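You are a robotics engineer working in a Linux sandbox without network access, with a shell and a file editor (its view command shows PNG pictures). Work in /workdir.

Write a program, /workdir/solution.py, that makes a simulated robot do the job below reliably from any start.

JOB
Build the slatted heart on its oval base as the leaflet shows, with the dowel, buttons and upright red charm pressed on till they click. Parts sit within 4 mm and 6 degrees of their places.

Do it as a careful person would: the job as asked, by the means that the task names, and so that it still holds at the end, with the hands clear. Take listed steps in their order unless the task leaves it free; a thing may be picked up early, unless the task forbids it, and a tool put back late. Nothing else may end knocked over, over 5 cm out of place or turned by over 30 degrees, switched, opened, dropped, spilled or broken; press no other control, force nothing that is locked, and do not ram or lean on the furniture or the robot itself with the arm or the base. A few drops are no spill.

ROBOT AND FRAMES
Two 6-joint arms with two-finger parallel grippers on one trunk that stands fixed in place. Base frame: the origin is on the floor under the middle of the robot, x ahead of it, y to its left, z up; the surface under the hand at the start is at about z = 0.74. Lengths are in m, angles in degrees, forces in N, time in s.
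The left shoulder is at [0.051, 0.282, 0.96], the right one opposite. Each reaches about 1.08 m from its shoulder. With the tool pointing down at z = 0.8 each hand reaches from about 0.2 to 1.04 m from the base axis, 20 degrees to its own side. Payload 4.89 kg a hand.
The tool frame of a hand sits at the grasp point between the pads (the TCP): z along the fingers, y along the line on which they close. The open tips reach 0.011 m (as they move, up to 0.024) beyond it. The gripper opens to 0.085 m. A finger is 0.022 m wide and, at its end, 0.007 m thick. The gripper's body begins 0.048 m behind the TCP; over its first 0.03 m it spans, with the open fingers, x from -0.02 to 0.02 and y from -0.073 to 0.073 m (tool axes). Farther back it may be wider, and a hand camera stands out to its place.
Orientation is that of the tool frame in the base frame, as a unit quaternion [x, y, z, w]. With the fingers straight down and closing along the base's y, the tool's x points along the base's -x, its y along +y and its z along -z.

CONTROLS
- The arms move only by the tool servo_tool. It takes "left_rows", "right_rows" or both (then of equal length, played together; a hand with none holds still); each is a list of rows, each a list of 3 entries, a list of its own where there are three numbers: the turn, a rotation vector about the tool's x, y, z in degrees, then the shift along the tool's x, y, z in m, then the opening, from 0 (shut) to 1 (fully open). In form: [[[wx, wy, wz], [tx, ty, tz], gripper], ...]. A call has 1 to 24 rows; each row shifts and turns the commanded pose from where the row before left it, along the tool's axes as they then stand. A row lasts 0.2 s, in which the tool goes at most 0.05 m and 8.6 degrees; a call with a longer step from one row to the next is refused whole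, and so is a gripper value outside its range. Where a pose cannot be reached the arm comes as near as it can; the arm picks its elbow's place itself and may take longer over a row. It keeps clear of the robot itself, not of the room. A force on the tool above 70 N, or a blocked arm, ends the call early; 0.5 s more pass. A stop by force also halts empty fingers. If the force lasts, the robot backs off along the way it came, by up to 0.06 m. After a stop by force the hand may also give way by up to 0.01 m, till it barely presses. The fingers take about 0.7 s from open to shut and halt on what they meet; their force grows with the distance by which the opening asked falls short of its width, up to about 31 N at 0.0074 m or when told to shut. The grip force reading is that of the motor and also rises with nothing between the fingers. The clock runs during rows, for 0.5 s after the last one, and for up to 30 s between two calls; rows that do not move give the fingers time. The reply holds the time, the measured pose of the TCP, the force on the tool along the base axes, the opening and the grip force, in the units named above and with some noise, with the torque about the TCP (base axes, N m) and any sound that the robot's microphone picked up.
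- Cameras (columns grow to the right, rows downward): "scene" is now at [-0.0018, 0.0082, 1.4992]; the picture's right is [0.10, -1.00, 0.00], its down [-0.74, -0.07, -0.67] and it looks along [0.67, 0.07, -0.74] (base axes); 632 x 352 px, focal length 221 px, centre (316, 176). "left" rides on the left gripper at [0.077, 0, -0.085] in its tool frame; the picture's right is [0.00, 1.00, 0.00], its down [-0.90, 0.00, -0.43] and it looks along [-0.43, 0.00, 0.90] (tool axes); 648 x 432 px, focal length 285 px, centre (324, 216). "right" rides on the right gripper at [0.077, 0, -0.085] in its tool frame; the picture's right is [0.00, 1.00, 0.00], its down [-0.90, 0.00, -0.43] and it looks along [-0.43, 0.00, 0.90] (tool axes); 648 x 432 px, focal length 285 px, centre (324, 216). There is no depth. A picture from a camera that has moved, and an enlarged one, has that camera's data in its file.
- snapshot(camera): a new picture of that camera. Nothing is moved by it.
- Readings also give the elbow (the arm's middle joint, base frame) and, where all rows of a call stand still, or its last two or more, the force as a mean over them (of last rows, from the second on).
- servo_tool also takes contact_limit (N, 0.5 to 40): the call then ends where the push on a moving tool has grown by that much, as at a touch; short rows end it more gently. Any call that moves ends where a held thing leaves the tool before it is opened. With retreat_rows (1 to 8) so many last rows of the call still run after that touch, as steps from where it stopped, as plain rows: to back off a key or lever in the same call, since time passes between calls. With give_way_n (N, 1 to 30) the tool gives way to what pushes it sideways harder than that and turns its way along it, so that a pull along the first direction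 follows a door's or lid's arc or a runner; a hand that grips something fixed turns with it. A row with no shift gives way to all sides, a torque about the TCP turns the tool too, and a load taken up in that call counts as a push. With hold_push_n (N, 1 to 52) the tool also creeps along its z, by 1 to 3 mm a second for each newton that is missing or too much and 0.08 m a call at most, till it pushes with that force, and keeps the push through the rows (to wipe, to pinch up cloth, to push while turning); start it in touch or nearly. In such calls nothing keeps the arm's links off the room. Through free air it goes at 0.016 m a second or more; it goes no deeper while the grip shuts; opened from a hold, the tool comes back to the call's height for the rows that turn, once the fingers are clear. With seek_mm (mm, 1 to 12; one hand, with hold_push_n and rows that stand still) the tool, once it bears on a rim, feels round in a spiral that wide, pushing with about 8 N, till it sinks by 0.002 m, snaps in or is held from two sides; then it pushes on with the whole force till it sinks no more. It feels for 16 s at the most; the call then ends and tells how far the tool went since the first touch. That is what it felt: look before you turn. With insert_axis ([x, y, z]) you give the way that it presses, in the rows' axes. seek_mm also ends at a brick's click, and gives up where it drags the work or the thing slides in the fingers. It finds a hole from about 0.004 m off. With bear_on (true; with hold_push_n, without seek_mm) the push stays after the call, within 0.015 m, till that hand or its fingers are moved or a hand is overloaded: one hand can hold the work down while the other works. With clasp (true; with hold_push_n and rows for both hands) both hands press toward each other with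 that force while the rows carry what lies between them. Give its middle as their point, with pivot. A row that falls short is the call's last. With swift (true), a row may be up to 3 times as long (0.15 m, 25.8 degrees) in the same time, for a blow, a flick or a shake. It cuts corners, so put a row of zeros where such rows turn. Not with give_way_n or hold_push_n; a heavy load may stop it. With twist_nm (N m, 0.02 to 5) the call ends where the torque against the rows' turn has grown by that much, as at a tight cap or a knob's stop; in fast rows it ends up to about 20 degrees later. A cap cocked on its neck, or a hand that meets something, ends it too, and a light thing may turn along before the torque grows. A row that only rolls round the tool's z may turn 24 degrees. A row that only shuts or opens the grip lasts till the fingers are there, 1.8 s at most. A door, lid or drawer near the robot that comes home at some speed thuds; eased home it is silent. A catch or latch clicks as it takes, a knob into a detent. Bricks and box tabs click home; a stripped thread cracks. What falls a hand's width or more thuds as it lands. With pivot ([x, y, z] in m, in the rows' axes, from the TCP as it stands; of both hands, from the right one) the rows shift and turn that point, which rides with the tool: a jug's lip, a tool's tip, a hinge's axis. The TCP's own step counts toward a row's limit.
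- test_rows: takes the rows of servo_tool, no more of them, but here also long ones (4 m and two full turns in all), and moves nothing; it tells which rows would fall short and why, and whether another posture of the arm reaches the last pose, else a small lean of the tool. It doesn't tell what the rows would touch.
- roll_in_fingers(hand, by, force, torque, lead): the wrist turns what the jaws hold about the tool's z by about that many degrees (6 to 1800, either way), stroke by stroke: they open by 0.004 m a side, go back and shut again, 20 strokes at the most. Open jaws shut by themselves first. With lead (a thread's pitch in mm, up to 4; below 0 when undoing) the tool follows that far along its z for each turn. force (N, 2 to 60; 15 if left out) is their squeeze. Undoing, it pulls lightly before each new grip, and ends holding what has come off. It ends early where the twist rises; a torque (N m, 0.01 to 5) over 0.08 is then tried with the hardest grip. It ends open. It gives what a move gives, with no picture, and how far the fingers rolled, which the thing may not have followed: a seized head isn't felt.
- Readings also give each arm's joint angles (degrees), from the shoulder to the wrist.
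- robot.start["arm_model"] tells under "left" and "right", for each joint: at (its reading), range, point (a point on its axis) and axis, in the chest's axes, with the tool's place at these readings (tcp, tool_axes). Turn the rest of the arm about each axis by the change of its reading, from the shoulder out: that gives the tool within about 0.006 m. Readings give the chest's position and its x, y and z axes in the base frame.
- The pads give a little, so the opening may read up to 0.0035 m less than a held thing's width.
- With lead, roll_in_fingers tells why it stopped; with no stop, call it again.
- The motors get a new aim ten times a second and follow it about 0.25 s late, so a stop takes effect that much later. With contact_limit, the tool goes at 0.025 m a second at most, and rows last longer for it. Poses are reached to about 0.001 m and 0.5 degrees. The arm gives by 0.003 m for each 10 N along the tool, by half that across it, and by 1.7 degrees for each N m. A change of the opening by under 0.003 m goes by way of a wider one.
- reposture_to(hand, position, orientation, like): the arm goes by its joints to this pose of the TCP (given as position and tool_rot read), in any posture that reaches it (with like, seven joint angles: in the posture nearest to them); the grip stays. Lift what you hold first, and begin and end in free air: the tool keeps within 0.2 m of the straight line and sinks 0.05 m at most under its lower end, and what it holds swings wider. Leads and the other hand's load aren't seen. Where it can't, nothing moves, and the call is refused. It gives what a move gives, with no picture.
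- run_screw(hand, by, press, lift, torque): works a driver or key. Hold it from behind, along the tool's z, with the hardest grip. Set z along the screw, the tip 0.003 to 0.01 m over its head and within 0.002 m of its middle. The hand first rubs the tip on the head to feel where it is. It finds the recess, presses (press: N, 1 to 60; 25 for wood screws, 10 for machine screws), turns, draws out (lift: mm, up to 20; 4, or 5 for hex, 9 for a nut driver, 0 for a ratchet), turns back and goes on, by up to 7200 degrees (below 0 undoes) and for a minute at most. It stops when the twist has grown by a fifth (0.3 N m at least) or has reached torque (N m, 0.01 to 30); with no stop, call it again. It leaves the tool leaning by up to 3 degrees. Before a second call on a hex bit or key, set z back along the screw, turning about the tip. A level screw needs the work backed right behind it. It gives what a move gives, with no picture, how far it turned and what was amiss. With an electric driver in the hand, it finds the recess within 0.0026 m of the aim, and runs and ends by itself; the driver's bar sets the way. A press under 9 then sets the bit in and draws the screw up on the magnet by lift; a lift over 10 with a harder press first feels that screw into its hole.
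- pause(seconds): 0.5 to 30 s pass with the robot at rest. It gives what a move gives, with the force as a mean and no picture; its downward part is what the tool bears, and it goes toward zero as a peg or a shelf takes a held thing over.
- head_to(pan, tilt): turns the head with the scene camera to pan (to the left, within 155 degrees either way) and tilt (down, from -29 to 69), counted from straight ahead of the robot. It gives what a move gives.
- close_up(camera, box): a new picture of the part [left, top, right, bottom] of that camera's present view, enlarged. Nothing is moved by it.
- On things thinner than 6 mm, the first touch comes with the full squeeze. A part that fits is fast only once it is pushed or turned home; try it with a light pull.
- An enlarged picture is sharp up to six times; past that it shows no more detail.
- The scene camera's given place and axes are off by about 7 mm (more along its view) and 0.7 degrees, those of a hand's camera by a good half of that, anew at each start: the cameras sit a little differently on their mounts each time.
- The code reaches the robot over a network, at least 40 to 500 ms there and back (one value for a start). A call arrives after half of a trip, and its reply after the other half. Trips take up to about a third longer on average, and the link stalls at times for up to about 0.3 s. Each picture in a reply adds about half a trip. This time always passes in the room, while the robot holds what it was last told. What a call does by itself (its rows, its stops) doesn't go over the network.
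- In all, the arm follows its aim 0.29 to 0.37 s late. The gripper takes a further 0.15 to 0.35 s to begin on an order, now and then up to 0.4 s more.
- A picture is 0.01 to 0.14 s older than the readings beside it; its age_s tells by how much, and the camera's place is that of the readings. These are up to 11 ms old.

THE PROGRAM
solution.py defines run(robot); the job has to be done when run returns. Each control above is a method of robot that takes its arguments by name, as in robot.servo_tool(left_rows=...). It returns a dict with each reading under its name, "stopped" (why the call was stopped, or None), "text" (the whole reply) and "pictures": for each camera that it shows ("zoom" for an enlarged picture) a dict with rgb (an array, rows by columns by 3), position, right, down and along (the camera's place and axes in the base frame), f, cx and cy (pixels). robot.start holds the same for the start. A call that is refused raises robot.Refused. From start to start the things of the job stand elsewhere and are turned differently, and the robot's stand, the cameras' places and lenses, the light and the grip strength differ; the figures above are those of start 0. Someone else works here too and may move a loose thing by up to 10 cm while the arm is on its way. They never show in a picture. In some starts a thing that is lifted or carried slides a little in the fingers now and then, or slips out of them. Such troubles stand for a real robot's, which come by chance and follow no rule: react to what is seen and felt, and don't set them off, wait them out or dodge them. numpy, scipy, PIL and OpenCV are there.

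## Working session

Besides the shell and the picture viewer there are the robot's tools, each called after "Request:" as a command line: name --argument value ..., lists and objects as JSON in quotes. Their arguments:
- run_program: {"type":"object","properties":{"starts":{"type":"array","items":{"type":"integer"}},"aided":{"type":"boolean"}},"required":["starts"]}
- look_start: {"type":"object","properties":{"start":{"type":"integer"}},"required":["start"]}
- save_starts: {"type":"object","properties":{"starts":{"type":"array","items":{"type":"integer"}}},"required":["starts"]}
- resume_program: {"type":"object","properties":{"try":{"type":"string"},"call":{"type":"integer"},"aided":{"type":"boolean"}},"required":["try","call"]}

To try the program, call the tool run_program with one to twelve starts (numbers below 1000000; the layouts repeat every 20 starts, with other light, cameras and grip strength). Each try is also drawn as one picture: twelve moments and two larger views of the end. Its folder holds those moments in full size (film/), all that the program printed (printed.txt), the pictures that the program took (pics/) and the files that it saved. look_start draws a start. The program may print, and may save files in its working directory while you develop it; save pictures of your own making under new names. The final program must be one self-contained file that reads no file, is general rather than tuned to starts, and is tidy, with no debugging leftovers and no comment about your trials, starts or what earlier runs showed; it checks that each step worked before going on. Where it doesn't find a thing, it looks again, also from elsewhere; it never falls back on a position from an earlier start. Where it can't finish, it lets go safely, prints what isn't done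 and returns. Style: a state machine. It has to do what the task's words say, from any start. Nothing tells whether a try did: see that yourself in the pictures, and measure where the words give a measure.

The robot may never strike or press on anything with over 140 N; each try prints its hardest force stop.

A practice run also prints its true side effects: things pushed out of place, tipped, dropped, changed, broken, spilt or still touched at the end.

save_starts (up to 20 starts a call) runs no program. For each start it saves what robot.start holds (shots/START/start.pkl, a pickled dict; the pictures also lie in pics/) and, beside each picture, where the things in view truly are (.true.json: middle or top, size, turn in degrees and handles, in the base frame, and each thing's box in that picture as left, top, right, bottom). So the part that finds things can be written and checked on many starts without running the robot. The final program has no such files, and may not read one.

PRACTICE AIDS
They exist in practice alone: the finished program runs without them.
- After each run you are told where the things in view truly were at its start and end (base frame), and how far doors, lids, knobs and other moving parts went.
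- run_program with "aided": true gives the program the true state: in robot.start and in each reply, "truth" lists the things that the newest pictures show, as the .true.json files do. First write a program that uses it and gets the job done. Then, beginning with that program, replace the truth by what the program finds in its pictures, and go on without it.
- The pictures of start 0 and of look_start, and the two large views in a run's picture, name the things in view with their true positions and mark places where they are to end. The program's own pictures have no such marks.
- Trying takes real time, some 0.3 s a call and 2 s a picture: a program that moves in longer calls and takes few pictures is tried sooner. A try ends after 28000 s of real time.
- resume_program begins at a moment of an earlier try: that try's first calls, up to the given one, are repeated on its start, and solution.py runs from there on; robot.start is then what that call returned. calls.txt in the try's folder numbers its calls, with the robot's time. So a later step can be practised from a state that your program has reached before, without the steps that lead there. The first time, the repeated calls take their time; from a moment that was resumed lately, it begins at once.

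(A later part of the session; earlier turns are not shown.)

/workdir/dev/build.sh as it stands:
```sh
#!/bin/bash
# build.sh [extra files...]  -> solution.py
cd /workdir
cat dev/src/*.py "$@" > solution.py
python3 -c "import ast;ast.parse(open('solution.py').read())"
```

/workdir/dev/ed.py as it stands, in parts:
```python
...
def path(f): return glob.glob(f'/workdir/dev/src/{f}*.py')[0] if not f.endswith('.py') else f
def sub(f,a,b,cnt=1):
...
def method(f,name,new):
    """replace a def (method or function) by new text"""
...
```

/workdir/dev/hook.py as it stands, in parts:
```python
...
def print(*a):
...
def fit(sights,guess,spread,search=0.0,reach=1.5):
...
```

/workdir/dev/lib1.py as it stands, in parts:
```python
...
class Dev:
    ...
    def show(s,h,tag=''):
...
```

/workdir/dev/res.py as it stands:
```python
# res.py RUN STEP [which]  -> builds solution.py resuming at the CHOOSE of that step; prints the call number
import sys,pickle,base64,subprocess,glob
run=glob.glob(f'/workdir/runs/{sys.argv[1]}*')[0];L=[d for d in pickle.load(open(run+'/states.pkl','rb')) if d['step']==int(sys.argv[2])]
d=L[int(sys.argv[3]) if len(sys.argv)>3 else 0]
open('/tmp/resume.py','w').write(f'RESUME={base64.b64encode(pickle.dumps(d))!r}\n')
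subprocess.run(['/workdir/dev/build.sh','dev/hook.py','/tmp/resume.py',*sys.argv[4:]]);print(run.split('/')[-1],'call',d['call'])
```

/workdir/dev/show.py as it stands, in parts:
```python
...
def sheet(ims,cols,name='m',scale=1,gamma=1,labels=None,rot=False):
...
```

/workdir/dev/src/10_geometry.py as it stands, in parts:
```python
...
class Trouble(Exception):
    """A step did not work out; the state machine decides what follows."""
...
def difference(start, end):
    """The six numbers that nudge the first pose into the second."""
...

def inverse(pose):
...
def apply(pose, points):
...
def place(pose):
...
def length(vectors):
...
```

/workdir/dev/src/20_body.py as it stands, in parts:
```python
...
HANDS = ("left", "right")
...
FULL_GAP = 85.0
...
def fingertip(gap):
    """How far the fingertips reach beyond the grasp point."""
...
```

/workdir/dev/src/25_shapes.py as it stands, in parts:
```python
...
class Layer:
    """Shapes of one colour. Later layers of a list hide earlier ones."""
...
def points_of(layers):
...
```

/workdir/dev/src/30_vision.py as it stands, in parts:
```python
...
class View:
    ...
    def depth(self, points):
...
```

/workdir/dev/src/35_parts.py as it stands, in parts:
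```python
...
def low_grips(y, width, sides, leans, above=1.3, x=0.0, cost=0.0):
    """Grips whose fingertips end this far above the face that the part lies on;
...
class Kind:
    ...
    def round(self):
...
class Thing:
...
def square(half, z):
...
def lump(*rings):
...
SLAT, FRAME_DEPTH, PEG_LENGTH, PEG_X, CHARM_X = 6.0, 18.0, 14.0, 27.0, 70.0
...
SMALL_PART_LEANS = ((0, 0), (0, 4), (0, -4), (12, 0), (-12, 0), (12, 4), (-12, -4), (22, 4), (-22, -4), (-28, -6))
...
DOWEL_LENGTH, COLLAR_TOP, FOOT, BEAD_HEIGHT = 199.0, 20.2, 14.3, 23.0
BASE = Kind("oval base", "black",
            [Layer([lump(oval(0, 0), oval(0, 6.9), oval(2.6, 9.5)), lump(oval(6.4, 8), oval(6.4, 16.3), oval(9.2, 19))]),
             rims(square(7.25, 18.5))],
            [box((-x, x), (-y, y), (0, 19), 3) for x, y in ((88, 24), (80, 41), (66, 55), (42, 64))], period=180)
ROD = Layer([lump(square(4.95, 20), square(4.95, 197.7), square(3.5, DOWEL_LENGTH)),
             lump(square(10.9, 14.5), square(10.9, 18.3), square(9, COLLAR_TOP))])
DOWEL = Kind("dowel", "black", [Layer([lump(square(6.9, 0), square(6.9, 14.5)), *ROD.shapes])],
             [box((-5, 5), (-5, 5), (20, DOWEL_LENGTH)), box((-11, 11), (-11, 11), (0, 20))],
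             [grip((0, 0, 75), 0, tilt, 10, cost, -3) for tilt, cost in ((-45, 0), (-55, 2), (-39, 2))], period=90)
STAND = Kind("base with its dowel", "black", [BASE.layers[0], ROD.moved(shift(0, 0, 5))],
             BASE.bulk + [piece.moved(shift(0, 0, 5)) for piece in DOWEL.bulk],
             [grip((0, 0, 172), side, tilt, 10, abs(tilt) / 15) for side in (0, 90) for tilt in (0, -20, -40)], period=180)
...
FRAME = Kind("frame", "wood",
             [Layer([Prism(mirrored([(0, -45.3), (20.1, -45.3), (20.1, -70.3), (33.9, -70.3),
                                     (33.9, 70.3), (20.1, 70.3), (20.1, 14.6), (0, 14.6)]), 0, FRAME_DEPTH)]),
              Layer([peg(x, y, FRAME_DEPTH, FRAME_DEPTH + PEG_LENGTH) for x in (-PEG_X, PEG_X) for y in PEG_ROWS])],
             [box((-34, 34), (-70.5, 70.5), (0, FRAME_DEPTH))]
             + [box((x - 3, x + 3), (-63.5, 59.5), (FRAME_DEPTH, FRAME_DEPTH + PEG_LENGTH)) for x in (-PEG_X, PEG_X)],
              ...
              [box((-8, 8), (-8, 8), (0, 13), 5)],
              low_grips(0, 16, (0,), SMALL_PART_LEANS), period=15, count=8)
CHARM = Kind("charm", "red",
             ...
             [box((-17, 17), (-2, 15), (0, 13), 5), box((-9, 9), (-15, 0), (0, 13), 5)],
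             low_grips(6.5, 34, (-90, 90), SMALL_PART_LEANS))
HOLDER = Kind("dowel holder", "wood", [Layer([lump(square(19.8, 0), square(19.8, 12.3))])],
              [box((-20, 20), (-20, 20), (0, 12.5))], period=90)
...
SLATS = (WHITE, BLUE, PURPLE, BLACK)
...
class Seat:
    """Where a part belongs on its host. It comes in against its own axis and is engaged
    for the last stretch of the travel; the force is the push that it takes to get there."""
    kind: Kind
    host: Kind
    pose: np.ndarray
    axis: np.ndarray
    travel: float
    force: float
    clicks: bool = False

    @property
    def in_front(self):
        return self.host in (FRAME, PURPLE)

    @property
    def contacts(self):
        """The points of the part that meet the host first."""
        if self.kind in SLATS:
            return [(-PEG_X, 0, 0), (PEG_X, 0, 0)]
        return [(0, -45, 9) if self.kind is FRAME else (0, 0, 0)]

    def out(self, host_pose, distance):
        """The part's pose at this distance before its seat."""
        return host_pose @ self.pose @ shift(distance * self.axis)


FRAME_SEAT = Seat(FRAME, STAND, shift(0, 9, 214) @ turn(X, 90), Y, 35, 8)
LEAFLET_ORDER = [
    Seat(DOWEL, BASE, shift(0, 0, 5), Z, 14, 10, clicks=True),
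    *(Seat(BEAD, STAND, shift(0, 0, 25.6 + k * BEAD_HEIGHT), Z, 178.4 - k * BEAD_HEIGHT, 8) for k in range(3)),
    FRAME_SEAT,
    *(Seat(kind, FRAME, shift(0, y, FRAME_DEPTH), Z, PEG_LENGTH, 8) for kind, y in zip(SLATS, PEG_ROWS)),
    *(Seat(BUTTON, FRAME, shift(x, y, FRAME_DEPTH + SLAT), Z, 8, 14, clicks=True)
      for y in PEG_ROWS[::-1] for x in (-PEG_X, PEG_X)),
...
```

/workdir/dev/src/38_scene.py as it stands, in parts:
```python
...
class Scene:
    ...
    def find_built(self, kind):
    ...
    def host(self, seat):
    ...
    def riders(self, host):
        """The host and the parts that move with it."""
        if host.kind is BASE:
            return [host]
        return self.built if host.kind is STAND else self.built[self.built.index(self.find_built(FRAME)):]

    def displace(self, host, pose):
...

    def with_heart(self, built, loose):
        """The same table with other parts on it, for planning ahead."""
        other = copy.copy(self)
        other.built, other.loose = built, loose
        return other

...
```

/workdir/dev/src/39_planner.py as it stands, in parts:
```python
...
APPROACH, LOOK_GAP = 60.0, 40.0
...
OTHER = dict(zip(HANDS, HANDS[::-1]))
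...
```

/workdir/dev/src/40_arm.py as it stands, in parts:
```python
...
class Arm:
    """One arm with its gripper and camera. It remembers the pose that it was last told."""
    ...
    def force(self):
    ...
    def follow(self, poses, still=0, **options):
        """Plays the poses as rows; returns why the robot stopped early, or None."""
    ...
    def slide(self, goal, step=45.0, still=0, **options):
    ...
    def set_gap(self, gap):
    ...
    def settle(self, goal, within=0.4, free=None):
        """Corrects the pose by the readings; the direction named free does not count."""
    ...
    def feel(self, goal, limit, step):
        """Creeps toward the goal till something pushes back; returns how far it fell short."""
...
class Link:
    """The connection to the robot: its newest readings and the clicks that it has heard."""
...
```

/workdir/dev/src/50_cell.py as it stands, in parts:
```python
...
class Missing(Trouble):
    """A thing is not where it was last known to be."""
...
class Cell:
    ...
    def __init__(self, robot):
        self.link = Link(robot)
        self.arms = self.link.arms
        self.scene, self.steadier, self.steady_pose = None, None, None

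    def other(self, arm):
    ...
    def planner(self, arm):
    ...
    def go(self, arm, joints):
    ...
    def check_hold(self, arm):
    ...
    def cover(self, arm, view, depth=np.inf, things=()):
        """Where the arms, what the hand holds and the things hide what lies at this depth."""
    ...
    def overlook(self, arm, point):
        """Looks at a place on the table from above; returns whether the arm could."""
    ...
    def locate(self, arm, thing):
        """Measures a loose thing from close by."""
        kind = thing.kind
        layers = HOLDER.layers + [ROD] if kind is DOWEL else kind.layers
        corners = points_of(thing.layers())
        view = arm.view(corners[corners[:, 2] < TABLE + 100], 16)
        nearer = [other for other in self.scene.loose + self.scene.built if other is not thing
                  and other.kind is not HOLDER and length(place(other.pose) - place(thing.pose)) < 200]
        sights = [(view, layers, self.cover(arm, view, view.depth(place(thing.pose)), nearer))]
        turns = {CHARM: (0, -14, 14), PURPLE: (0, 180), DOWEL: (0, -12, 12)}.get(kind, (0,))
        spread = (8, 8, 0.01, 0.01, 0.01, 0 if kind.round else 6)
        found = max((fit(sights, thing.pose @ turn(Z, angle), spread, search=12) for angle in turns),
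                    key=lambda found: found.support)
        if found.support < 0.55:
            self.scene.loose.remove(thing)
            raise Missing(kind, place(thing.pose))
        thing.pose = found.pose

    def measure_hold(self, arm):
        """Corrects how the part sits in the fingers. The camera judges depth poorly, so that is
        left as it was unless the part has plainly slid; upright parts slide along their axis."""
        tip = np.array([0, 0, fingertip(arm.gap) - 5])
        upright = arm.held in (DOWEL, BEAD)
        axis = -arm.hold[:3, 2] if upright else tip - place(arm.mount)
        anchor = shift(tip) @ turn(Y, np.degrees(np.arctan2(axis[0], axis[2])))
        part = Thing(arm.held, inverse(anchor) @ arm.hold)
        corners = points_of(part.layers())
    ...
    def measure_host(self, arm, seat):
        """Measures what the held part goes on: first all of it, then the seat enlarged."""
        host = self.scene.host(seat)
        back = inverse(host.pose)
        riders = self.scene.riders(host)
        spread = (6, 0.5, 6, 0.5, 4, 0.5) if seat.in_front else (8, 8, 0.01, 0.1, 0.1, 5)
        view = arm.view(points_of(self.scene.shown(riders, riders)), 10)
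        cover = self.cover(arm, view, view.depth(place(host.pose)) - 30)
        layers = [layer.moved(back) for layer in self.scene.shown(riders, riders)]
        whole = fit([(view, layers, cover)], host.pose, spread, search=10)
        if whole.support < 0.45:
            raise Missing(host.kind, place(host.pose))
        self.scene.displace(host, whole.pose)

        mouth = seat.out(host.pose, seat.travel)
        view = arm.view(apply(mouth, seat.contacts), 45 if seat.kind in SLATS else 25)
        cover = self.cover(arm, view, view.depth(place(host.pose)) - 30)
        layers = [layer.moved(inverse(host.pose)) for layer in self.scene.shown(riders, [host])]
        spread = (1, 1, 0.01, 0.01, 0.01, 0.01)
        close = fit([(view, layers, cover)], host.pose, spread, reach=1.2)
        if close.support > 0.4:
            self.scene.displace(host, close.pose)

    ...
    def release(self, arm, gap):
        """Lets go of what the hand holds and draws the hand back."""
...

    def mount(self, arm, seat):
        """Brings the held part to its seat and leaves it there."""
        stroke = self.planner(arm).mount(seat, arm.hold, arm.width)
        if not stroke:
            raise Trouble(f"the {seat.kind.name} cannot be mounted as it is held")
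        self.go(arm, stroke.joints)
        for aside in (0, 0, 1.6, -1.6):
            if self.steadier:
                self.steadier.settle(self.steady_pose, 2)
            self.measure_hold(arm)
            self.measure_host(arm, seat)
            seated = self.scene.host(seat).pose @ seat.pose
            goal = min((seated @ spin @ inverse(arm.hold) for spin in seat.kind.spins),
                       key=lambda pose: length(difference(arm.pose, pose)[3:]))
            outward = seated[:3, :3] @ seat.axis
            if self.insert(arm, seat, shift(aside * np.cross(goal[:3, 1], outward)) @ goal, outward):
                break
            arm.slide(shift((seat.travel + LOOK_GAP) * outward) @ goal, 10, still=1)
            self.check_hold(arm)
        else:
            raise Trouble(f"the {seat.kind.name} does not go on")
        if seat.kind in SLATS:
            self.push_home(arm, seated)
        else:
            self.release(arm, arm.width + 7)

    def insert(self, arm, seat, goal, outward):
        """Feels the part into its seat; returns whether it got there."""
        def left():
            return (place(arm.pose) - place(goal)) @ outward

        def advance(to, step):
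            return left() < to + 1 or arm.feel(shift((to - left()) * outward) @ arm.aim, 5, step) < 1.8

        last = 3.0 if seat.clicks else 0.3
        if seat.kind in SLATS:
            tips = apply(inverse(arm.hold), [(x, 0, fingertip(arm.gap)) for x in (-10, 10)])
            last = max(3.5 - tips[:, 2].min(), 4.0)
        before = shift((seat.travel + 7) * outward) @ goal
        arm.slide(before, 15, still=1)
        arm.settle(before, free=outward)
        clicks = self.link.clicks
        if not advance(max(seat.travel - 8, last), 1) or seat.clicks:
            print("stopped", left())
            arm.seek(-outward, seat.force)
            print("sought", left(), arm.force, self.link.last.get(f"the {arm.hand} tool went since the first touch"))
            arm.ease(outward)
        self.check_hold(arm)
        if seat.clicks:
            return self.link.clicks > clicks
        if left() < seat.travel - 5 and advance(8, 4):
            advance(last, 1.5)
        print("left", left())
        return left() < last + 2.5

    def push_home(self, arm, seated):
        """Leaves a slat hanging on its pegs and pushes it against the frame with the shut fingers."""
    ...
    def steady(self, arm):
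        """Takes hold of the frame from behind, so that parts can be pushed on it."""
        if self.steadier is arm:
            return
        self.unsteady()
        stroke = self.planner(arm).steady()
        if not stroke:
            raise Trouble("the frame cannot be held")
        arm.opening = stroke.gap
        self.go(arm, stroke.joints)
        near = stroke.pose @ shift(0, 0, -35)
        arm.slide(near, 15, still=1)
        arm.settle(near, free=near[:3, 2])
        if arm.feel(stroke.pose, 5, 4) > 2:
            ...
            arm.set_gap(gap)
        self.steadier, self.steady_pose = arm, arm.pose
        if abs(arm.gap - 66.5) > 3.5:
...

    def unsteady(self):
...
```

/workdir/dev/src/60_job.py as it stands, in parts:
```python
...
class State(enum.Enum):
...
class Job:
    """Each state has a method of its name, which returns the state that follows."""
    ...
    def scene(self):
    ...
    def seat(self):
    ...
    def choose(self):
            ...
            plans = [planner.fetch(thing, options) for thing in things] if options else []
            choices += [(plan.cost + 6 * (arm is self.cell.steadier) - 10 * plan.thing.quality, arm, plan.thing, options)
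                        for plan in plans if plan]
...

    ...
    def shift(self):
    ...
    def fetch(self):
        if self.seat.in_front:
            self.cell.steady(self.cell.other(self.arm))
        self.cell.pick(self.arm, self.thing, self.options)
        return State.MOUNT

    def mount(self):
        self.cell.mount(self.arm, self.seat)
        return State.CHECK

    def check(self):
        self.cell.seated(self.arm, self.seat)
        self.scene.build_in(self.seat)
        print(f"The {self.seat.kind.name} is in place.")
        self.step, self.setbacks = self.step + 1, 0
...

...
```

```bash
cd /workdir; python3 - <<'EOF'
import sys,glob;sys.path.insert(0,'dev')
from show import *
fs=[glob.glob(f'runs/033_start{s}/f{n:03d}_*')[0] for s,n in((20,41),(20,46),(9,81),(9,82),(9,69),(9,68))]
sheet([np.array(Image.open(f)) for f in fs],3,scale=.7,labels=fs)
EOF
grep -v "^truly" runs/033_start9/printed.txt | awk '/== choose step 8/{exit} 1' | grep -E "^==|stopped|sought|left|measure_host|seated" | grep -v "== c\|== fe" | cut -c1-100 | sed 's/  */ /g' | head -60
```

```text
== survey step 0 #24 t29.7 cpu2
== mount step 0 #42 t61.9 cpu8
 fit5 #45 measure_host s0.64 d [ 0.28 -2. -0. -0.02 0.13 1.23] at [723.1 21.1 740. ]
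 fit6 #46 measure_host s0.87 d [ 0.18 0.13 0. 0. 0. -0. ] at [723. 21.3 740. ]
stopped 4.8889242005034435
sought -0.11176827372396453 [-0.8 -0.56 5.28] [-0.0002, -0.0005, -0.0009]
 fit7 #56 seated s0.92 d [ 0.52 -0. -1.69 0.03 2.22 0.28] at [723.2 21.8 743.3]
== arrange step 1 #56 t81.3 cpu8
== mount step 1 #112 t178.2 cpu13
 fit16 #115 measure_host s0.82 d [ 0.34 1.55 -0. 0.04 -0.05 -0.94] at [558. 56.3 740. ]
 fit17 #116 measure_host s1.00 d [-0.14 0. 0. 0. -0. 0. ] at [558. 56.4 740. ]
left -0.08835987163554015
 fit18 #126 seated s0.85 d [ 2.44 0.12 -0.08 -0.01 -0.6 0. ] at [558.1 54. 765.5]
== mount step 2 #137 t223.1 cpu14
 fit21 #140 measure_host s0.77 d [ 1.3 -0.03 0. 0.04 0.03 0.04] at [558. 55.1 740. ]
 fit22 #141 measure_host s0.98 d [-0.1 -0.29 -0. 0. -0. -0. ] at [557.7 55.2 740. ]
left 0.32844901741276067
 fit23 #151 seated s0.76 d [ 1.34 -0.29 0.31 0.12 -0.27 0. ] at [557.3 53.9 788.9]
== mount step 3 #161 t265.1 cpu15
 fit30 #164 measure_host s0.82 d [ 0.81 -0.86 -0. -0.04 -0. -0.5 ] at [556.8 54.4 740. ]
 fit31 #165 measure_host s0.99 d [-0.19 0. -0. 0. -0. 0. ] at [556.8 54.6 740. ]
left 0.4224125356892558
 fit32 #178 seated s0.83 d [-1.4 0.84 0.43 0.11 -0.58 0. ] at [557.6 56. 812. ]
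== mount step 4 #187 t308.3 cpu16
 fit35 #190 measure_host s0.31 d [-0.47 0.62 -0. 0. -0. -0.04] at [557.5 55.1 740. ]
== recover step 4 #190 t313.7 cpu16
== mount step 4 #193 t322.7 cpu18
 fit37 #197 measure_host s0.71 d [-0.67 -2. -0. 0. -0. -0.09] at [554.8 55.3 740. ]
 fit38 #198 measure_host s0.73 d [-0.18 -0.11 -0. 0. -0. -0. ] at [554.7 55.5 740. ]
stopped 35.17465801736639
sought -0.7270913497952083 [-0.14 0.22 4.66] [0.002, -0.0006, -0.036]
left -0.02694382850735959
 fit39 #210 seated s0.87 d [ 0.46 -0.52 -3.65 -0.09 0.66 -0.08] at [567.2 54.8 953.5]
== mount step 5 #232 t395.8 cpu19
 fit42 #238 measure_host s0.84 d [-0.71 -0.66 -2.76 -0.32 -0.22 0.04] at [566.3 56. 953.3]
 fit43 #239 measure_host s0.87 d [-0. 0.04 0. 0. -0. -0. ] at [566.3 56. 953.4]
left 4.690005112642603
 fit44 #253 seated s0.83 d [-0.22 -1.04 -0.95 -0. 0.22 -0.05] at [549. 56.7 892. ]
== mount step 6 #264 t460.6 cpu23
 fit47 #269 measure_host s0.85 d [ 0.6 0.1 0.6 0.05 -0.08 -0.03] at [565.7 55.4 953.5]
 fit48 #270 measure_host s0.81 d [-0.01 -0. 0. 0. -0. -0. ] at [565.7 55.4 953.5]
left 7.767674645487011
 fit49 #285 seated s0.98 d [ 0.49 -0.49 -0.97 3.3 0.25 0.13] at [548.6 55.4 926.6]
== mount step 7 #300 t524.7 cpu26
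 fit53 #303 measure_host s0.81 d [-1.88 -0.57 -0.09 0.03 1.74 -0.53] at [565.9 57.3 952.9]
 fit54 #304 measure_host s0.65 d [ 0.19 0.34 -0. 0. -0. -0. ] at [565.9 57.1 953.3]
left 8.643194696545075
 fit55 #316 seated s0.94 d [ 0.33 -1.07 0.92 -2.77 -1.35 0.61] at [547. 56.7 964.7]
```

View /workdir/pics/m.png

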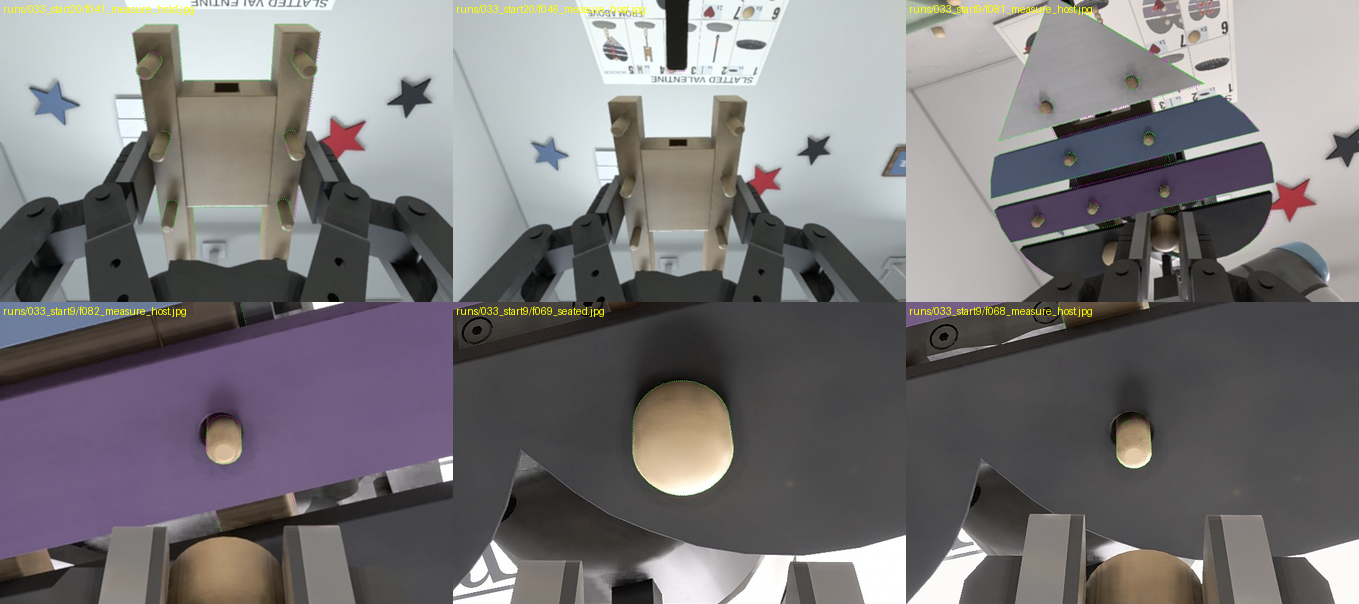

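```bash
cd /workdir; cat > /tmp/t.py <<'EOF'
def seek(self,ahead,force):
    c=self.link.clicks;p0=place(self.pose);o=self.link.arms[OTHER[self.hand]];q0=o.pose
    for k in range(20):
        self.slide(shift(1.0*ahead)@self.aim,1,still=3)
        print('!!!',k,'%.1f'%((place(self.pose)-p0)@ahead),self.force,difference(q0,o.pose)[:5].round(1),self.link.clicks>c)
        if self.link.clicks>c or -self.force@ahead>22: break
Arm.seek=seek
_ch=Job.choose
def ch(self):
    if self.step>10: return State.DONE
    return _ch(self)
Job.choose=ch
EOF
python3 dev/res.py 033_start9 9 0 /tmp/t.py
```

```text
033_start9 call 343
```

Request:
resume_program --try "033_start9" --call 343

```text
start 9: the program ran to its end; ended at 740 s after 79 calls; force stops 0; side effects: sh frame is still touched; picture: runs/034_start9/film.png
truly, at the start (base frame, m): oval base middle [0.723, 0.022, 0.749], turned 78.0 degrees; large bead middle [0.614, -0.239, 0.757], turned -67.0 degrees; large bead middle [0.68, -0.337, 0.757], turned -100.0 degrees; large bead middle [0.548, -0.106, 0.752], turned -9.0 degrees; batten frame middle [0.525, 0.056, 0.756], turned -104.0 degrees; white slat middle [0.714, 0.296, 0.756], turned -95.0 degrees; blue slat middle [0.579, 0.309, 0.756], turned -95.0 degrees; purple slat middle [0.639, 0.303, 0.76], turned -95.0 degrees; black slat middle [0.509, 0.315, 0.756], turned -95.0 degrees; square dowel middle [0.75, -0.39, 0.844], turned -90.0 degrees; wooden button middle [0.722, -0.212, 0.752], turned -34.0 degrees; wooden button middle [0.764, -0.14, 0.747], turned 175.0 degrees; wooden button middle [0.633, -0.121, 0.747], turned -104.0 degrees; wooden button middle [0.852, -0.248, 0.747], turned -121.0 degrees; wooden button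 middle [0.529, -0.195, 0.752], turned 135.0 degrees; wooden button middle [0.69, -0.412, 0.752], turned 164.0 degrees
truly, at the end (base frame, m): oval base middle [0.558, 0.056, 0.749], turned 88.0 degrees; batten frame middle [0.55, 0.056, 0.953], turned -91.0 degrees; white slat middle [0.547, 0.057, 0.873], turned -91.0 degrees; blue slat middle [0.546, 0.056, 0.926], turned -91.0 degrees; purple slat middle [0.54, 0.056, 0.965], turned -91.0 degrees; black slat middle [0.544, 0.056, 1.016], turned -91.0 degrees; square dowel middle [0.558, 0.056, 0.844], turned -1.0 degrees; wooden button middle [0.534, 0.084, 1.009], turned -91.0 degrees; wooden button middle [0.764, -0.14, 0.747], turned 175.0 degrees; wooden button middle [0.533, 0.03, 1.009], turned 61.0 degrees; slat tray middle [0.614, 0.305, 0.748], turned -95.0 degrees; button tray middle [0.635, -0.295, 0.748], turned -90.0 degrees; heart leaflet middle [0.983, 0.031, 0.873], turned -84.0 degrees
!!! 0 1.2 [-0.26  0.04 -0.75] [ 0.1 -0.   0.1  0.  -0. ] False
!!! 1 2.3 [-0.37  0.11 -1.83] [ 0.2  0.  -0.2 -0.1  0.1] False
!!! 2 3.0 [-1.01  0.48 -1.62] [ 0.  -0.1 -0.2 -0.1  0.1] False
!!! 3 3.3 [-1.93 -1.15 -1.11] [-0.2  0.2 -0.  -0.1  0.2] False
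!!! 4 4.4 [-2.17 -0.53 -2.5 ] [-0.1  0.1 -0.4 -0.1  0.2] True
!!! 0 1.1 [ 0.08  0.2  -0.01] [ 0.   0.1  0.  -0.  -0. ] False
!!! 1 1.9 [-0.3  -0.12  0.  ] [-0.1  0.1 -0.1  0.   0.1] False
!!! 2 2.3 [-1.98 -0.29  1.53] [-0.2  0.2 -0.2  0.   0.1] False
!!! 3 3.4 [-2.37  1.25  2.03] [-0.2 -0.1 -0.2 -0.1  0.1] True
END step 11 calls 422 t 740.3
```

```bash
cd /workdir; cat > /tmp/e.py <<'EOF'
import sys;sys.path.insert(0,'dev')
from ed import *
sub('35','ROD = Layer([lump(square(4.95, 20), square(4.95, 197.7), square(3.5, DOWEL_LENGTH)),','''ROD = Layer([lump(square(4.95, 20), square(4.95, 150)),
             lump(square(4.95, 150), square(4.95, 197.7), square(3.5, DOWEL_LENGTH)),''')
sub('35','Z, 14, 10, clicks','Z, 14, 9, clicks')
sub('35','178.4 - k * BEAD_HEIGHT, 8)','178.4 - k * BEAD_HEIGHT)')
sub('35','Y, 35, 8)','Y, 35)')
sub('35','Z, PEG_LENGTH, 8)','Z, PEG_LENGTH, 2.5)')
sub('35','Z, 8, 14, clicks','Z, 8, 6, clicks',2)
sub('35','    force: float\n','    force: float = 0.0\n')
sub('35','low_grips(0, 16, (0,), SMALL_PART_LEANS)','low_grips(0, 16, (0,), SMALL_PART_LEANS, 2)')
sub('35','low_grips(6.5, 34, (-90, 90), SMALL_PART_LEANS)','low_grips(6.5, 34, (-90, 90), SMALL_PART_LEANS, 3)')
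method('40','seek','''    def seek(self, outward):
        """Bears on what is ahead and feels round for the way in."""
        self.follow([], still=3, hold_push_n=8, seek_mm=3, insert_axis=(-outward @ self.aim[:3, :3]).tolist())

    def press(self, outward, force):
        """Pushes on in small steps till something clicks or holds with this force."""
        clicks = self.link.clicks
        for _ in range(12):
            self.slide(shift(-1.3 * outward) @ self.aim, 1, still=3)
            if self.link.clicks > clicks or self.force @ outward > force:
                break
''')
method('40','ease','')
method('50','mount','''    def mount(self, arm, seat):
        """Brings the held part to its seat and leaves it there."""
        stroke = self.planner(arm).mount(seat, arm.hold, arm.width)
        if not stroke:
            raise Trouble(f"the {seat.kind.name} cannot be mounted as it is held")
        self.go(arm, stroke.joints)
        clicks = self.link.clicks
        for aside in (0, 0, 1.6, -1.6):
            if self.steadier:
                self.steadier.settle(self.steady_pose, 2)
            self.measure_hold(arm)
            self.measure_host(arm, seat)
            seated = self.scene.host(seat).pose @ seat.pose
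            goal = min((seated @ spin @ inverse(arm.hold) for spin in seat.kind.spins),
                       key=lambda pose: length(difference(arm.pose, pose)[3:]))
            outward = seated[:3, :3] @ seat.axis
            if self.insert(arm, seat, shift(aside * np.cross(goal[:3, 1], outward)) @ goal, outward):
                break
            arm.slide(shift((seat.travel + LOOK_GAP) * outward) @ goal, 10, still=1)
            self.check_hold(arm)
        else:
            raise Trouble(f"the {seat.kind.name} does not go on")
        if seat.clicks and self.link.clicks == clicks:
            arm.press(outward, seat.force)
        self.release(arm, arm.width + 7)
        return self.link.clicks > clicks
''')
method('50','insert','''    def insert(self, arm, seat, goal, outward):
        """Feels the part into its seat, as far as the fingers allow; returns whether it went in."""
        def left():
            return (place(arm.pose) - place(goal)) @ outward

        def advance(to, step):
            return left() < to + 1 or arm.feel(shift((to - left()) * outward) @ arm.aim, 5, step) < 1.8

        last = 2.0 if seat.clicks else 0.3
        if seat.kind in SLATS:
            tips = apply(inverse(arm.hold), [(x, 0, fingertip(arm.gap)) for x in (-10, 10)])
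            last = max(3.5 - tips[:, 2].min(), 4.0)
        before = shift((seat.travel + 7) * outward) @ goal
        arm.slide(before, 15, still=1)
        arm.settle(before, free=outward)
        clicks = self.link.clicks
        if not advance(max(seat.travel - 8, last), 1) and left() > seat.travel - 4:
            print("stopped", left())
            arm.seek(outward)
            self.strained = True
        if left() < seat.travel - 5 and advance(8, 4):
            advance(last, 1.5)
        self.check_hold(arm)
        print("left", left())
        return left() < last + 2.5 or self.link.clicks > clicks
''')
method('50','push_home','''    def push_home(self, arm, seat):
        """Pushes a part that hangs in its seat with the shut fingers; returns whether it clicked."""
        seated = self.scene.host(seat).pose @ seat.pose
        outward, clicks = seated[:3, 2], self.link.clicks
        leading_corner = (-np.clip(40 * outward @ arm.aim[:3, 0], -8, 8), 0, fingertip(0))
        goal = shift(apply(seated, (0, 0, seat.kind.bulk[0].top)) - apply(arm.aim, leading_corner)) @ arm.aim
        arm.opening = 0.0
        arm.slide(shift(30 * outward) @ goal, 15, still=3)
        arm.slide(shift(14 * outward) @ goal, 10, still=1)
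        arm.settle(shift(14 * outward) @ goal, 0.8, outward)
        arm.feel(shift(outward) @ goal, 3, 1.5)
        arm.press(outward, seat.force)
        arm.slide(shift(APPROACH * outward) @ goal, 15)
        arm.set_gap(FULL_GAP)
        return self.link.clicks > clicks
''')
method('50','seated','''    def misfit(self, arm, seat):
        """Looks how far a part sits from its place, in millimetres and degrees; None if it does not show."""
        thing = Thing(seat.kind, self.scene.host(seat).pose @ seat.pose)
        view = arm.view(points_of(thing.layers()), 14)
        layers = [ROD] if seat.kind is DOWEL else seat.kind.layers
        sight = (view, layers, self.cover(arm, view, view.depth(place(thing.pose)) - 30))
        found = fit([sight], thing.pose, (2, 2, 2, 0.3, 0.3, 0 if seat.kind.round else 2), search=5)
        off = difference(thing.pose, found.pose)
        return (length(off[:3]), length(off[3:])) if found.support > 0.55 else None
''')
sub('50','''        if self.steadier is arm:
            return
        self.unsteady()
''','''        if self.steadier is arm and not self.strained:
            return
        self.unsteady()
        self.find_stand([arm])
''')
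sub('50','self.steadier, self.steady_pose = arm, arm.pose','self.steadier, self.steady_pose, self.strained = arm, arm.pose, False')
sub('50','self.scene, self.steadier, self.steady_pose = None, None, None','self.scene, self.steadier, self.steady_pose, self.strained = None, None, None, False')
sub('50','''        nearer = [other for other in self.scene.loose + self.scene.built if other is not thing
                  and other.kind is not HOLDER and length(place(other.pose) - place(thing.pose)) < 200]''','''        nearer = [other for other in self.scene.loose + self.scene.built if other is not thing
                  and other.kind is not HOLDER and length((place(other.pose) - place(thing.pose))[:2]) < 200]''')
sub('50','''        if found.support < 0.55:
            self.scene.loose.remove(thing)
            raise Missing(kind, place(thing.pose))
        thing.pose = found.pose
''','''        if found.support < 0.55:
            self.scene.forget(thing)
            raise Missing(kind, place(thing.pose))
        self.scene.displace(thing, found.pose)

    def find_stand(self, arms):
        """Measures the stand from above with the first of the arms that can look there."""
        stand = self.scene.find_built(STAND)
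        for arm in arms:
            if self.overlook(arm, place(stand.pose)):
                return self.locate(arm, stand)
        raise Trouble("the stand cannot be seen")
''')
sub('50','''        spread = (6, 0.5, 6, 0.5, 4, 0.5) if seat.in_front else (8, 8, 0.01, 0.1, 0.1, 5)
''','''        spread = (6, 0.5, 6, 0.5, 4, 0.5) if seat.in_front else (8, 8, 0.01, 0.1, 0.1, 5)
        if seat.kind is FRAME:
            spread = (8, 0.01, 0.01, 0.01, 0.01, 0.01)
''')
sub('50','''        spread = (1, 1, 0.01, 0.01, 0.01, 0.01)
        close = fit([(view, layers, cover)], host.pose, spread, reach=1.2)''','''        close = fit([(view, layers, cover)], host.pose, (1, min(1, 2 * spread[1]), 0.01, 0.01, 0.01, 0.01), reach=1.2)''')
sub('38','''        if host.kind is BASE:
            return [host]''','''        if host not in self.built:
            return [host]''')
sub('38','    def with_heart','''    def forget(self, thing):
        self.loose = [other for other in self.loose if other is not thing]

    def with_heart''')
sub('60','- 10 * plan.thing.quality','- 5 * plan.thing.quality')
sub('60','''            self.cell.steady(self.cell.other(self.arm))
''','''            self.cell.steady(self.cell.other(self.arm))
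        elif self.seat.kind is FRAME:
            self.cell.find_stand([self.arm, self.cell.other(self.arm)])
''')
method('60','mount','''    def mount(self):
        self.clicked = self.cell.mount(self.arm, self.seat)
        return State.PUSH if self.seat.kind in SLATS or self.seat.clicks and not self.clicked else State.CHECK

    def push(self):
        self.clicked = self.cell.push_home(self.arm, self.seat)
        return State.CHECK
''')
sub('60','    CHECK =','    PUSH = "push it home"\n    CHECK =')
sub('60','        self.cell.seated(self.arm, self.seat)\n','        print("misfit", self.cell.misfit(self.arm, self.seat), self.clicked)\n')
EOF
python3 /tmp/e.py; dev/build.sh dev/hook.py
cat > dev/lg.sh <<'EOF'
#!/bin/bash
# lg.sh RUN FROM-PATTERN [lines] [grep pattern]
f=$(ls -d /workdir/runs/$1* | head -1)/log.txt
awk -v pat="$2" '$0~pat{p=1} p' $f | grep -E "${4:-.}" | sed 's/| o \[.*//; s/  */ /g; s/\(\.[0-9][0-9]\)[0-9]*/\1/g; s/np.float64//g' | cut -c1-130 | head -${3:-40}
EOF
chmod +x dev/lg.sh
```

```text
(no output)
```

Request:
run_program --starts '[20,9]'

```text
start 20: the program ran to its end; ended at 1264 s after 633 calls; force stops 0; side effects: sh frame is still touched; sh button2 is still touched; picture: runs/035_start20/film.png
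truly, at the start (base frame, m): oval base middle [0.709, 0.045, 0.749], turned 173.0 degrees; large bead middle [0.658, -0.363, 0.757], turned -70.0 degrees; large bead middle [0.863, -0.278, 0.752], turned 15.0 degrees; large bead middle [0.517, -0.05, 0.752], turned 122.0 degrees; batten frame middle [0.715, -0.169, 0.761], turned 73.0 degrees; white slat middle [0.766, 0.333, 0.756], turned -95.0 degrees; blue slat middle [0.631, 0.345, 0.756], turned -95.0 degrees; purple slat middle [0.692, 0.339, 0.76], turned -95.0 degrees; black slat middle [0.561, 0.351, 0.756], turned -95.0 degrees; square dowel middle [0.8, -0.34, 0.844], turned -90.0 degrees; wooden button middle [0.864, -0.043, 0.747], turned 93.0 degrees; wooden button middle [0.56, -0.322, 0.752], turned -54.0 degrees; wooden button middle [0.948, -0.344, 0.747], turned -29.0 degrees; wooden button middle [0.826, -0.219, 0.752], turned -159.0 degrees; wooden button middle [0.589, -0.014, 0.747], turned -173.0 degrees; wooden button middle [0.605, -0.143, 0.752], turned 151.0 degrees
truly, at the end (base frame, m): oval base middle [0.609, 0.093, 0.749], turned 90.0 degrees; large bead middle [0.609, 0.093, 0.8], turned 111.0 degrees; large bead middle [0.609, 0.093, 0.823], turned 103.0 degrees; large bead middle [0.609, 0.093, 0.777], turned 123.0 degrees; batten frame middle [0.602, 0.094, 0.953], turned -90.0 degrees; white slat middle [0.597, 0.094, 0.874], turned -90.0 degrees; blue slat middle [0.597, 0.094, 0.926], turned -91.0 degrees; purple slat middle [0.593, 0.094, 0.965], turned -90.0 degrees; black slat middle [0.596, 0.094, 1.016], turned -90.0 degrees; square dowel middle [0.609, 0.093, 0.844], turned -90.0 degrees; wooden button middle [0.864, -0.043, 0.747], turned 93.0 degrees; wooden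 button middle [0.587, 0.121, 1.01], turned -92.0 degrees; wooden button middle [0.551, 0.096, 1.016], turned -178.0 degrees; wooden button middle [0.586, 0.067, 1.01], turned 89.0 degrees; wooden button middle [0.587, 0.067, 0.966], turned 89.0 degrees; wooden button middle [0.587, 0.121, 0.966], turned 90.0 degrees
Could not pick the next part up: the base with its dowel is not where it was.
Could not pick the next part up: the base with its dowel is not where it was.
Could not pick the next part up: the base with its dowel is not where it was.
Could not pick the next part up: the base with its dowel is not where it was.
Could not pick the next part up: the base with its dowel is not where it was.
Could not pick the next part up: the base with its dowel is not where it was.
Could not pick the next part up: the base with its dowel is not where it was.
Could not pick the next part up: the button is not where it was.
Could not put it in its place: servo_tool was refused: row 1 steps farther than a row can; nothing moved.
END step 13 calls 633 t 1263.1

start 9: the program ran to its end; ended at 948 s after 512 calls; force stops 0; side effects: sh frame is still touched; picture: runs/035_start9/film.png
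truly, at the start (base frame, m): oval base middle [0.723, 0.022, 0.749], turned 78.0 degrees; large bead middle [0.614, -0.239, 0.757], turned -67.0 degrees; large bead middle [0.68, -0.337, 0.757], turned -100.0 degrees; large bead middle [0.548, -0.106, 0.752], turned -9.0 degrees; batten frame middle [0.525, 0.056, 0.756], turned -104.0 degrees; white slat middle [0.714, 0.296, 0.756], turned -95.0 degrees; blue slat middle [0.579, 0.309, 0.756], turned -95.0 degrees; purple slat middle [0.639, 0.303, 0.76], turned -95.0 degrees; black slat middle [0.509, 0.315, 0.756], turned -95.0 degrees; square dowel middle [0.75, -0.39, 0.844], turned -90.0 degrees; wooden button middle [0.722, -0.212, 0.752], turned -34.0 degrees; wooden button middle [0.764, -0.14, 0.747], turned 175.0 degrees; wooden button middle [0.633, -0.121, 0.747], turned -104.0 degrees; wooden button middle [0.852, -0.248, 0.747], turned -121.0 degrees; wooden button middle [0.529, -0.195, 0.752], turned 135.0 degrees; wooden button middle [0.69, -0.412, 0.752], turned 164.0 degrees
truly, at the end (base frame, m): oval base middle [0.559, 0.059, 0.749], turned 90.0 degrees; batten frame middle [0.552, 0.059, 0.953], turned -90.0 degrees; white slat middle [0.546, 0.059, 0.874], turned -90.0 degrees; blue slat middle [0.547, 0.058, 0.926], turned -90.0 degrees; purple slat middle [0.543, 0.06, 0.965], turned -90.0 degrees; black slat middle [0.546, 0.06, 1.016], turned -90.0 degrees; square dowel middle [0.559, 0.059, 0.844], turned 0.0 degrees; wooden button middle [0.722, -0.212, 0.752], turned -34.0 degrees; wooden button middle [0.537, 0.087, 1.009], turned -90.0 degrees; wooden button middle [0.537, 0.032, 0.966], turned -90.0 degrees; wooden button middle [0.537, 0.086, 0.926], turned 90.0 degrees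; wooden button middle [0.536, 0.033, 1.01], turned 62.0 degrees; red heart charm middle [0.595, -0.398, 0.751], turned -78.0 degrees; slat tray middle [0.614, 0.305, 0.748], turned -95.0 degrees; button tray middle [0.635, -0.295, 0.748], turned -90.0 degrees; heart leaflet middle [0.983, 0.031, 0.873], turned -84.0 degrees
Could not pick the next part up: servo_tool was refused: row 1 steps farther than a row can; nothing moved.
END step 14 calls 512 t 947.6
```

```bash
cd /workdir; dev/lg.sh 035_start20 "choose step 1 " 70 "^== [fm]|locate|misfit|left|stopped|Could|#.* STOP" | grep -v "== mount" ; echo; tail -12 runs/035_start9/log.txt | cut -c1-150; tail -3 runs/035_start9/calls.txt | cut -c1-400
```

```text
 fit8 #61 locate s0.98 d [ 1.52 0.66 -0. 0. 0. 0. ] at [588.8 -14. 740. ]
 fit9 #77 locate s0.84 d [ 0.2 -0.19 -0. 0. -0. -0.31] at [708.7 45.5 740. ]
== fetch step 1 #93 t158.3 cpu14
 fit10 #96 locate s1.00 d [ 1.99 -1.68 0. -0. -0. 0. ] at [517. -49.6 740. ]
left -0.59
 fit14 #123 misfit s0.77 d [ 1.65 -0.27 0.07 0.13 -0.24 0. ] at [608.9 88. 765.7]
misfit ((1.67), (0.27)) False
== fetch step 2 #123 t213.7 cpu15
 fit15 #125 locate s0.96 d [ 0.38 -0.12 0. 0. -0. -0. ] at [ 657.8 -363.3 745. ]
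left 0.29
 fit23 #150 misfit s0.80 d [-0.91 0.92 0.32 0.02 -0.27 -0. ] at [609.9 90.3 788.9]
misfit ((1.33), (0.27)) False
== fetch step 3 #150 t266.9 cpu16
 fit24 #152 locate s0.74 d [-0.8 -0.61 -0. 0. 0. 0. ] at [ 863.5 -278.1 740. ]
 #169 t298.9 r n15 p [609.7 85.5 969.1] F [0.3, 0.6, -0.1] g 0.02 STOP row 12 
stopped 131.00
left 0.50
 fit32 #176 misfit s0.81 d [-1.04 0.14 0.24 0.01 -0.31 -0. ] at [609.9 92.2 811.8]
misfit ((1.07), (0.31)) False
== fetch step 4 #176 t320.9 cpu17
 fit33 #179 locate s0.76 d [-1.02 -0.35 -0. -0. 0. 0.05] at [609.5 92.2 740. ]
 fit34 #182 locate s0.86 d [-0.89 1.68 -0. -0. -0. 1.27] at [ 715.5 -168.7 745. ]
left 0.22
 fit38 #206 misfit s0.86 d [ 0.21 -0.47 -1.43 -0.12 0.06 -0.1 ] at [619.7 92.2 953.5]
misfit ((1.51), (0.16)) False
== fetch step 5 #206 t376.3 cpu21
 fit39 #210 locate s0.80 d [-0.15 -0.33 -0. -0. 0. -0.57] at [609.2 92.6 740. ]
Could not pick the next part up: the base with its dowel is not where it was.
== fetch step 5 #227 t418.6 cpu22
 fit40 #231 locate s0.82 d [-0.45 -0.36 -0. 0. 0. 0.04] at [608.9 93.1 740. ]
Could not pick the next part up: the base with its dowel is not where it was.
== fetch step 5 #248 t462.1 cpu24
 fit41 #252 locate s0.84 d [ 0.39 0.21 -0. -0. 0. 0.11] at [609.1 92.7 740. ]
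Could not pick the next part up: the base with its dowel is not where it was.
== fetch step 5 #266 t501.7 cpu26
 fit42 #270 locate s0.85 d [-0.39 -0.2 -0. -0. 0. -0.04] at [608.9 93.1 740. ]
Could not pick the next part up: the base with its dowel is not where it was.
== fetch step 5 #283 t540.3 cpu28
 fit43 #287 locate s0.83 d [ 0.09 0.02 -0. -0. 0. 0.01] at [608.9 93. 740. ]
Could not pick the next part up: the base with its dowel is not where it was.
== fetch step 5 #304 t583.6 cpu29
 fit44 #308 locate s0.84 d [ 0.23 0.18 -0. -0. 0. 0.05] at [609.1 92.8 740. ]
Could not pick the next part up: the base with its dowel is not where it was.
== fetch step 5 #323 t623.7 cpu31
 fit45 #327 locate s0.88 d [ 0.1 0.07 -0. 0. 0. 0.08] at [609.1 92.7 740. ]
Could not pick the next part up: the base with its dowel is not where it was.
== fetch step 5 #343 t666.2 cpu33
 fit46 #347 locate s0.83 d [-0.47 -0.12 -0. -0. 0. -0.12] at [609. 93.1 740. ]
 fit47 #356 locate s0.98 d [ 1.66 0.82 0. -0. -0. 1.08] at [784.6 331.5 753. ]
left 7.44
 fit51 #387 misfit s0.85 d [-0.39 -0.86 1.73 -0.06 0.02 -0.21] at [600.2 92.9 892. ]
misfit ((1.96), (0.22)) False
== fetch step 6 #387 t757.3 cpu38
 fit52 #391 locate s1.00 d [ 0.37 -0.56 -0. -0. -0. 1.11] at [631. 345. 753.]
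left 6.37
 fit56 #425 misfit s0.99 d [-0.35 0.12 -1.5 -0.06 -0.12 -0.03] at [601.1 93.8 926.3]
misfit ((1.54), (0.13)) False
== fetch step 7 #425 t830.7 cpu42
 fit57 #427 locate s0.95 d [-1.09 0.61 0. -0. 0. 1.14] at [691.7 339.4 753. ]
 fit58 #427 locate s0.83 d [ 1.52 -0.7 0. 0. -0. 1.13] at [691.8 339.8 753. ]
left 7.94
 fit62 #458 misfit s0.96 d [ 0.34 -0.82 -1.09 -0.01 -0.04 -0.01] at [600.7 93.7 965.2]
misfit ((1.40), (0.04)) False

left 2.1673438187287863
   #506 t932.4 r n5 p [517.9  85.8 932.4] F [-1.5, -1.9, 2.6] g 0.0151 snap   | o [569.   59.2 956.5]
== check step 13 #509 t936.2 cpu92
  fit94 #510 misfit s1.00 d [ 0.03  0.46 -0.77  0.1  -0.01 -0.  ] at [543.5  85.8 926.3]
misfit (np.float64(0.9002372263929749), np.float64(0.1027969191836447)) True
The button is in place.
== choose step 14 #510 t936.2 cpu92
== fetch step 14 #510 t936.2 cpu99
Could not pick the next part up: servo_tool was refused: row 1 steps farther than a row can; nothing moved.
== recover step 14 #512 t947.6 cpu101
== give_up step 14 #512 t947.6 cpu101
END step 14 calls 512 t 947.6
509 936.2 s servo_tool
510 936.3 s close_up
511 947.6 s servo_tool
```

```bash
cd /workdir; cat > /tmp/t.py <<'EOF'
_c2=Link.call
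def c2(self,control,**a):
    r=_c2(self,control,**a)
    for h in HANDS:
        if h+'_rows' in a: print('!!!',h,len(a[h+'_rows']),r[h+'_joint angles'],difference(self.arms[h].aim,self.arms[h].pose))
    print('!!!',r['text'].split('\n')[-1]);return r
Link.call=c2
_tr=Arm.travel
def tr(self,path,pace=1.0):
    for p in path: print('!!!','path',p)
    return _tr(self,path,pace)
Arm.travel=tr
Job.mount=lambda s:State.DONE
Job.recover=lambda s:State.DONE
EOF
python3 dev/res.py 035_start9 14 0 /tmp/t.py; dev/lg.sh 035_start20 "fetch step 5 #206" 8;  dev/lg.sh 035_start20 "fetch step 13" 30
```

```text
035_start9 call 510
== fetch step 5 #206 t376.3 cpu21
 fit39 #210 locate s0.80 d [-0.15 -0.33 -0. -0. 0. -0.57] at [609.2 92.6 740. ]
 #217 t399.4 r n9 p [616. 93.2 990.6] F [-0.7, 0.3, -0.2] g 0.08 
Could not pick the next part up: the base with its dowel is not where it was.
== recover step 5 #224 t410.2 cpu21
== choose step 5 #227 t418.6 cpu22
== fetch step 5 #227 t418.6 cpu22
 fit40 #231 locate s0.82 d [-0.45 -0.36 -0. 0. 0. 0.04] at [608.9 93.1 740. ]
== fetch step 13 #621 t1230.2 cpu101
 fit102 #624 locate s0.89 d [-0.6 -0.15 0. -0. -0. 0. ] at [ 733.2 -398. 740. ]
 #628 t1252.4 r n7 p [ 733.1 -401.3 765.6] F [0.1, -0.1, 0.3] g 0.02 
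== mount step 13 #631 t1257.2 cpu102
Could not put it in its place: servo_tool was refused: row 1 steps farther than a row can; nothing moved.
== recover step 13 #633 t1263.1 cpu104
== give_up step 13 #633 t1263.1 cpu104
END step 13 calls 633 t 1263.1
```

Request:
resume_program --try "035_start9" --call 510

```text
start 9: the program ran to its end; ended at 946 s after 2 calls; force stops 0; side effects: sh frame is still touched; picture: runs/036_start9/film.png
truly, at the start (base frame, m): oval base middle [0.723, 0.022, 0.749], turned 78.0 degrees; large bead middle [0.614, -0.239, 0.757], turned -67.0 degrees; large bead middle [0.68, -0.337, 0.757], turned -100.0 degrees; large bead middle [0.548, -0.106, 0.752], turned -9.0 degrees; batten frame middle [0.525, 0.056, 0.756], turned -104.0 degrees; white slat middle [0.714, 0.296, 0.756], turned -95.0 degrees; blue slat middle [0.579, 0.309, 0.756], turned -95.0 degrees; purple slat middle [0.639, 0.303, 0.76], turned -95.0 degrees; black slat middle [0.509, 0.315, 0.756], turned -95.0 degrees; square dowel middle [0.75, -0.39, 0.844], turned -90.0 degrees; wooden button middle [0.722, -0.212, 0.752], turned -34.0 degrees; wooden button middle [0.764, -0.14, 0.747], turned 175.0 degrees; wooden button middle [0.633, -0.121, 0.747], turned -104.0 degrees; wooden button middle [0.852, -0.248, 0.747], turned -121.0 degrees; wooden button middle [0.529, -0.195, 0.752], turned 135.0 degrees; wooden button middle [0.69, -0.412, 0.752], turned 164.0 degrees
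truly, at the end (base frame, m): oval base middle [0.559, 0.059, 0.749], turned 90.0 degrees; batten frame middle [0.552, 0.059, 0.953], turned -90.0 degrees; white slat middle [0.546, 0.059, 0.874], turned -90.0 degrees; blue slat middle [0.547, 0.058, 0.926], turned -90.0 degrees; purple slat middle [0.543, 0.06, 0.965], turned -90.0 degrees; black slat middle [0.546, 0.06, 1.016], turned -90.0 degrees; square dowel middle [0.559, 0.059, 0.844], turned 0.0 degrees; wooden button middle [0.764, -0.14, 0.747], turned 175.0 degrees; wooden button middle [0.537, 0.086, 0.926], turned 90.0 degrees; slat tray middle [0.614, 0.305, 0.748], turned -95.0 degrees; button tray middle [0.635, -0.295, 0.748], turned -90.0 degrees; heart leaflet middle [0.983, 0.031, 0.873], turned -84.0 degrees
!!! path [ 57.6  45.9 108.2 221.6 145.6  18.7]
!!! path [ 51.29  22.29  89.31 207.28 136.14  34.34]
!!! path [ 40.54  24.65  89.85 223.44 133.92  29.84]
!!! path [ 19.6   32.55 104.8  208.67 124.82  45.63]
!!! path [  2.08  40.95  79.45 112.17  81.24  46.45]
!!! right 24 [53.7, 30.9, 0.0, 96.3, 212.7, 139.6, 28.2] [ 129.49  177.48 -386.18  -29.49  -19.4    -9.21]
!!! head pan, tilt: [-3.2, 47.7]
Could not pick the next part up: servo_tool was refused: row 1 steps farther than a row can; nothing moved.
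END step 14 calls 512 t 946.3
```

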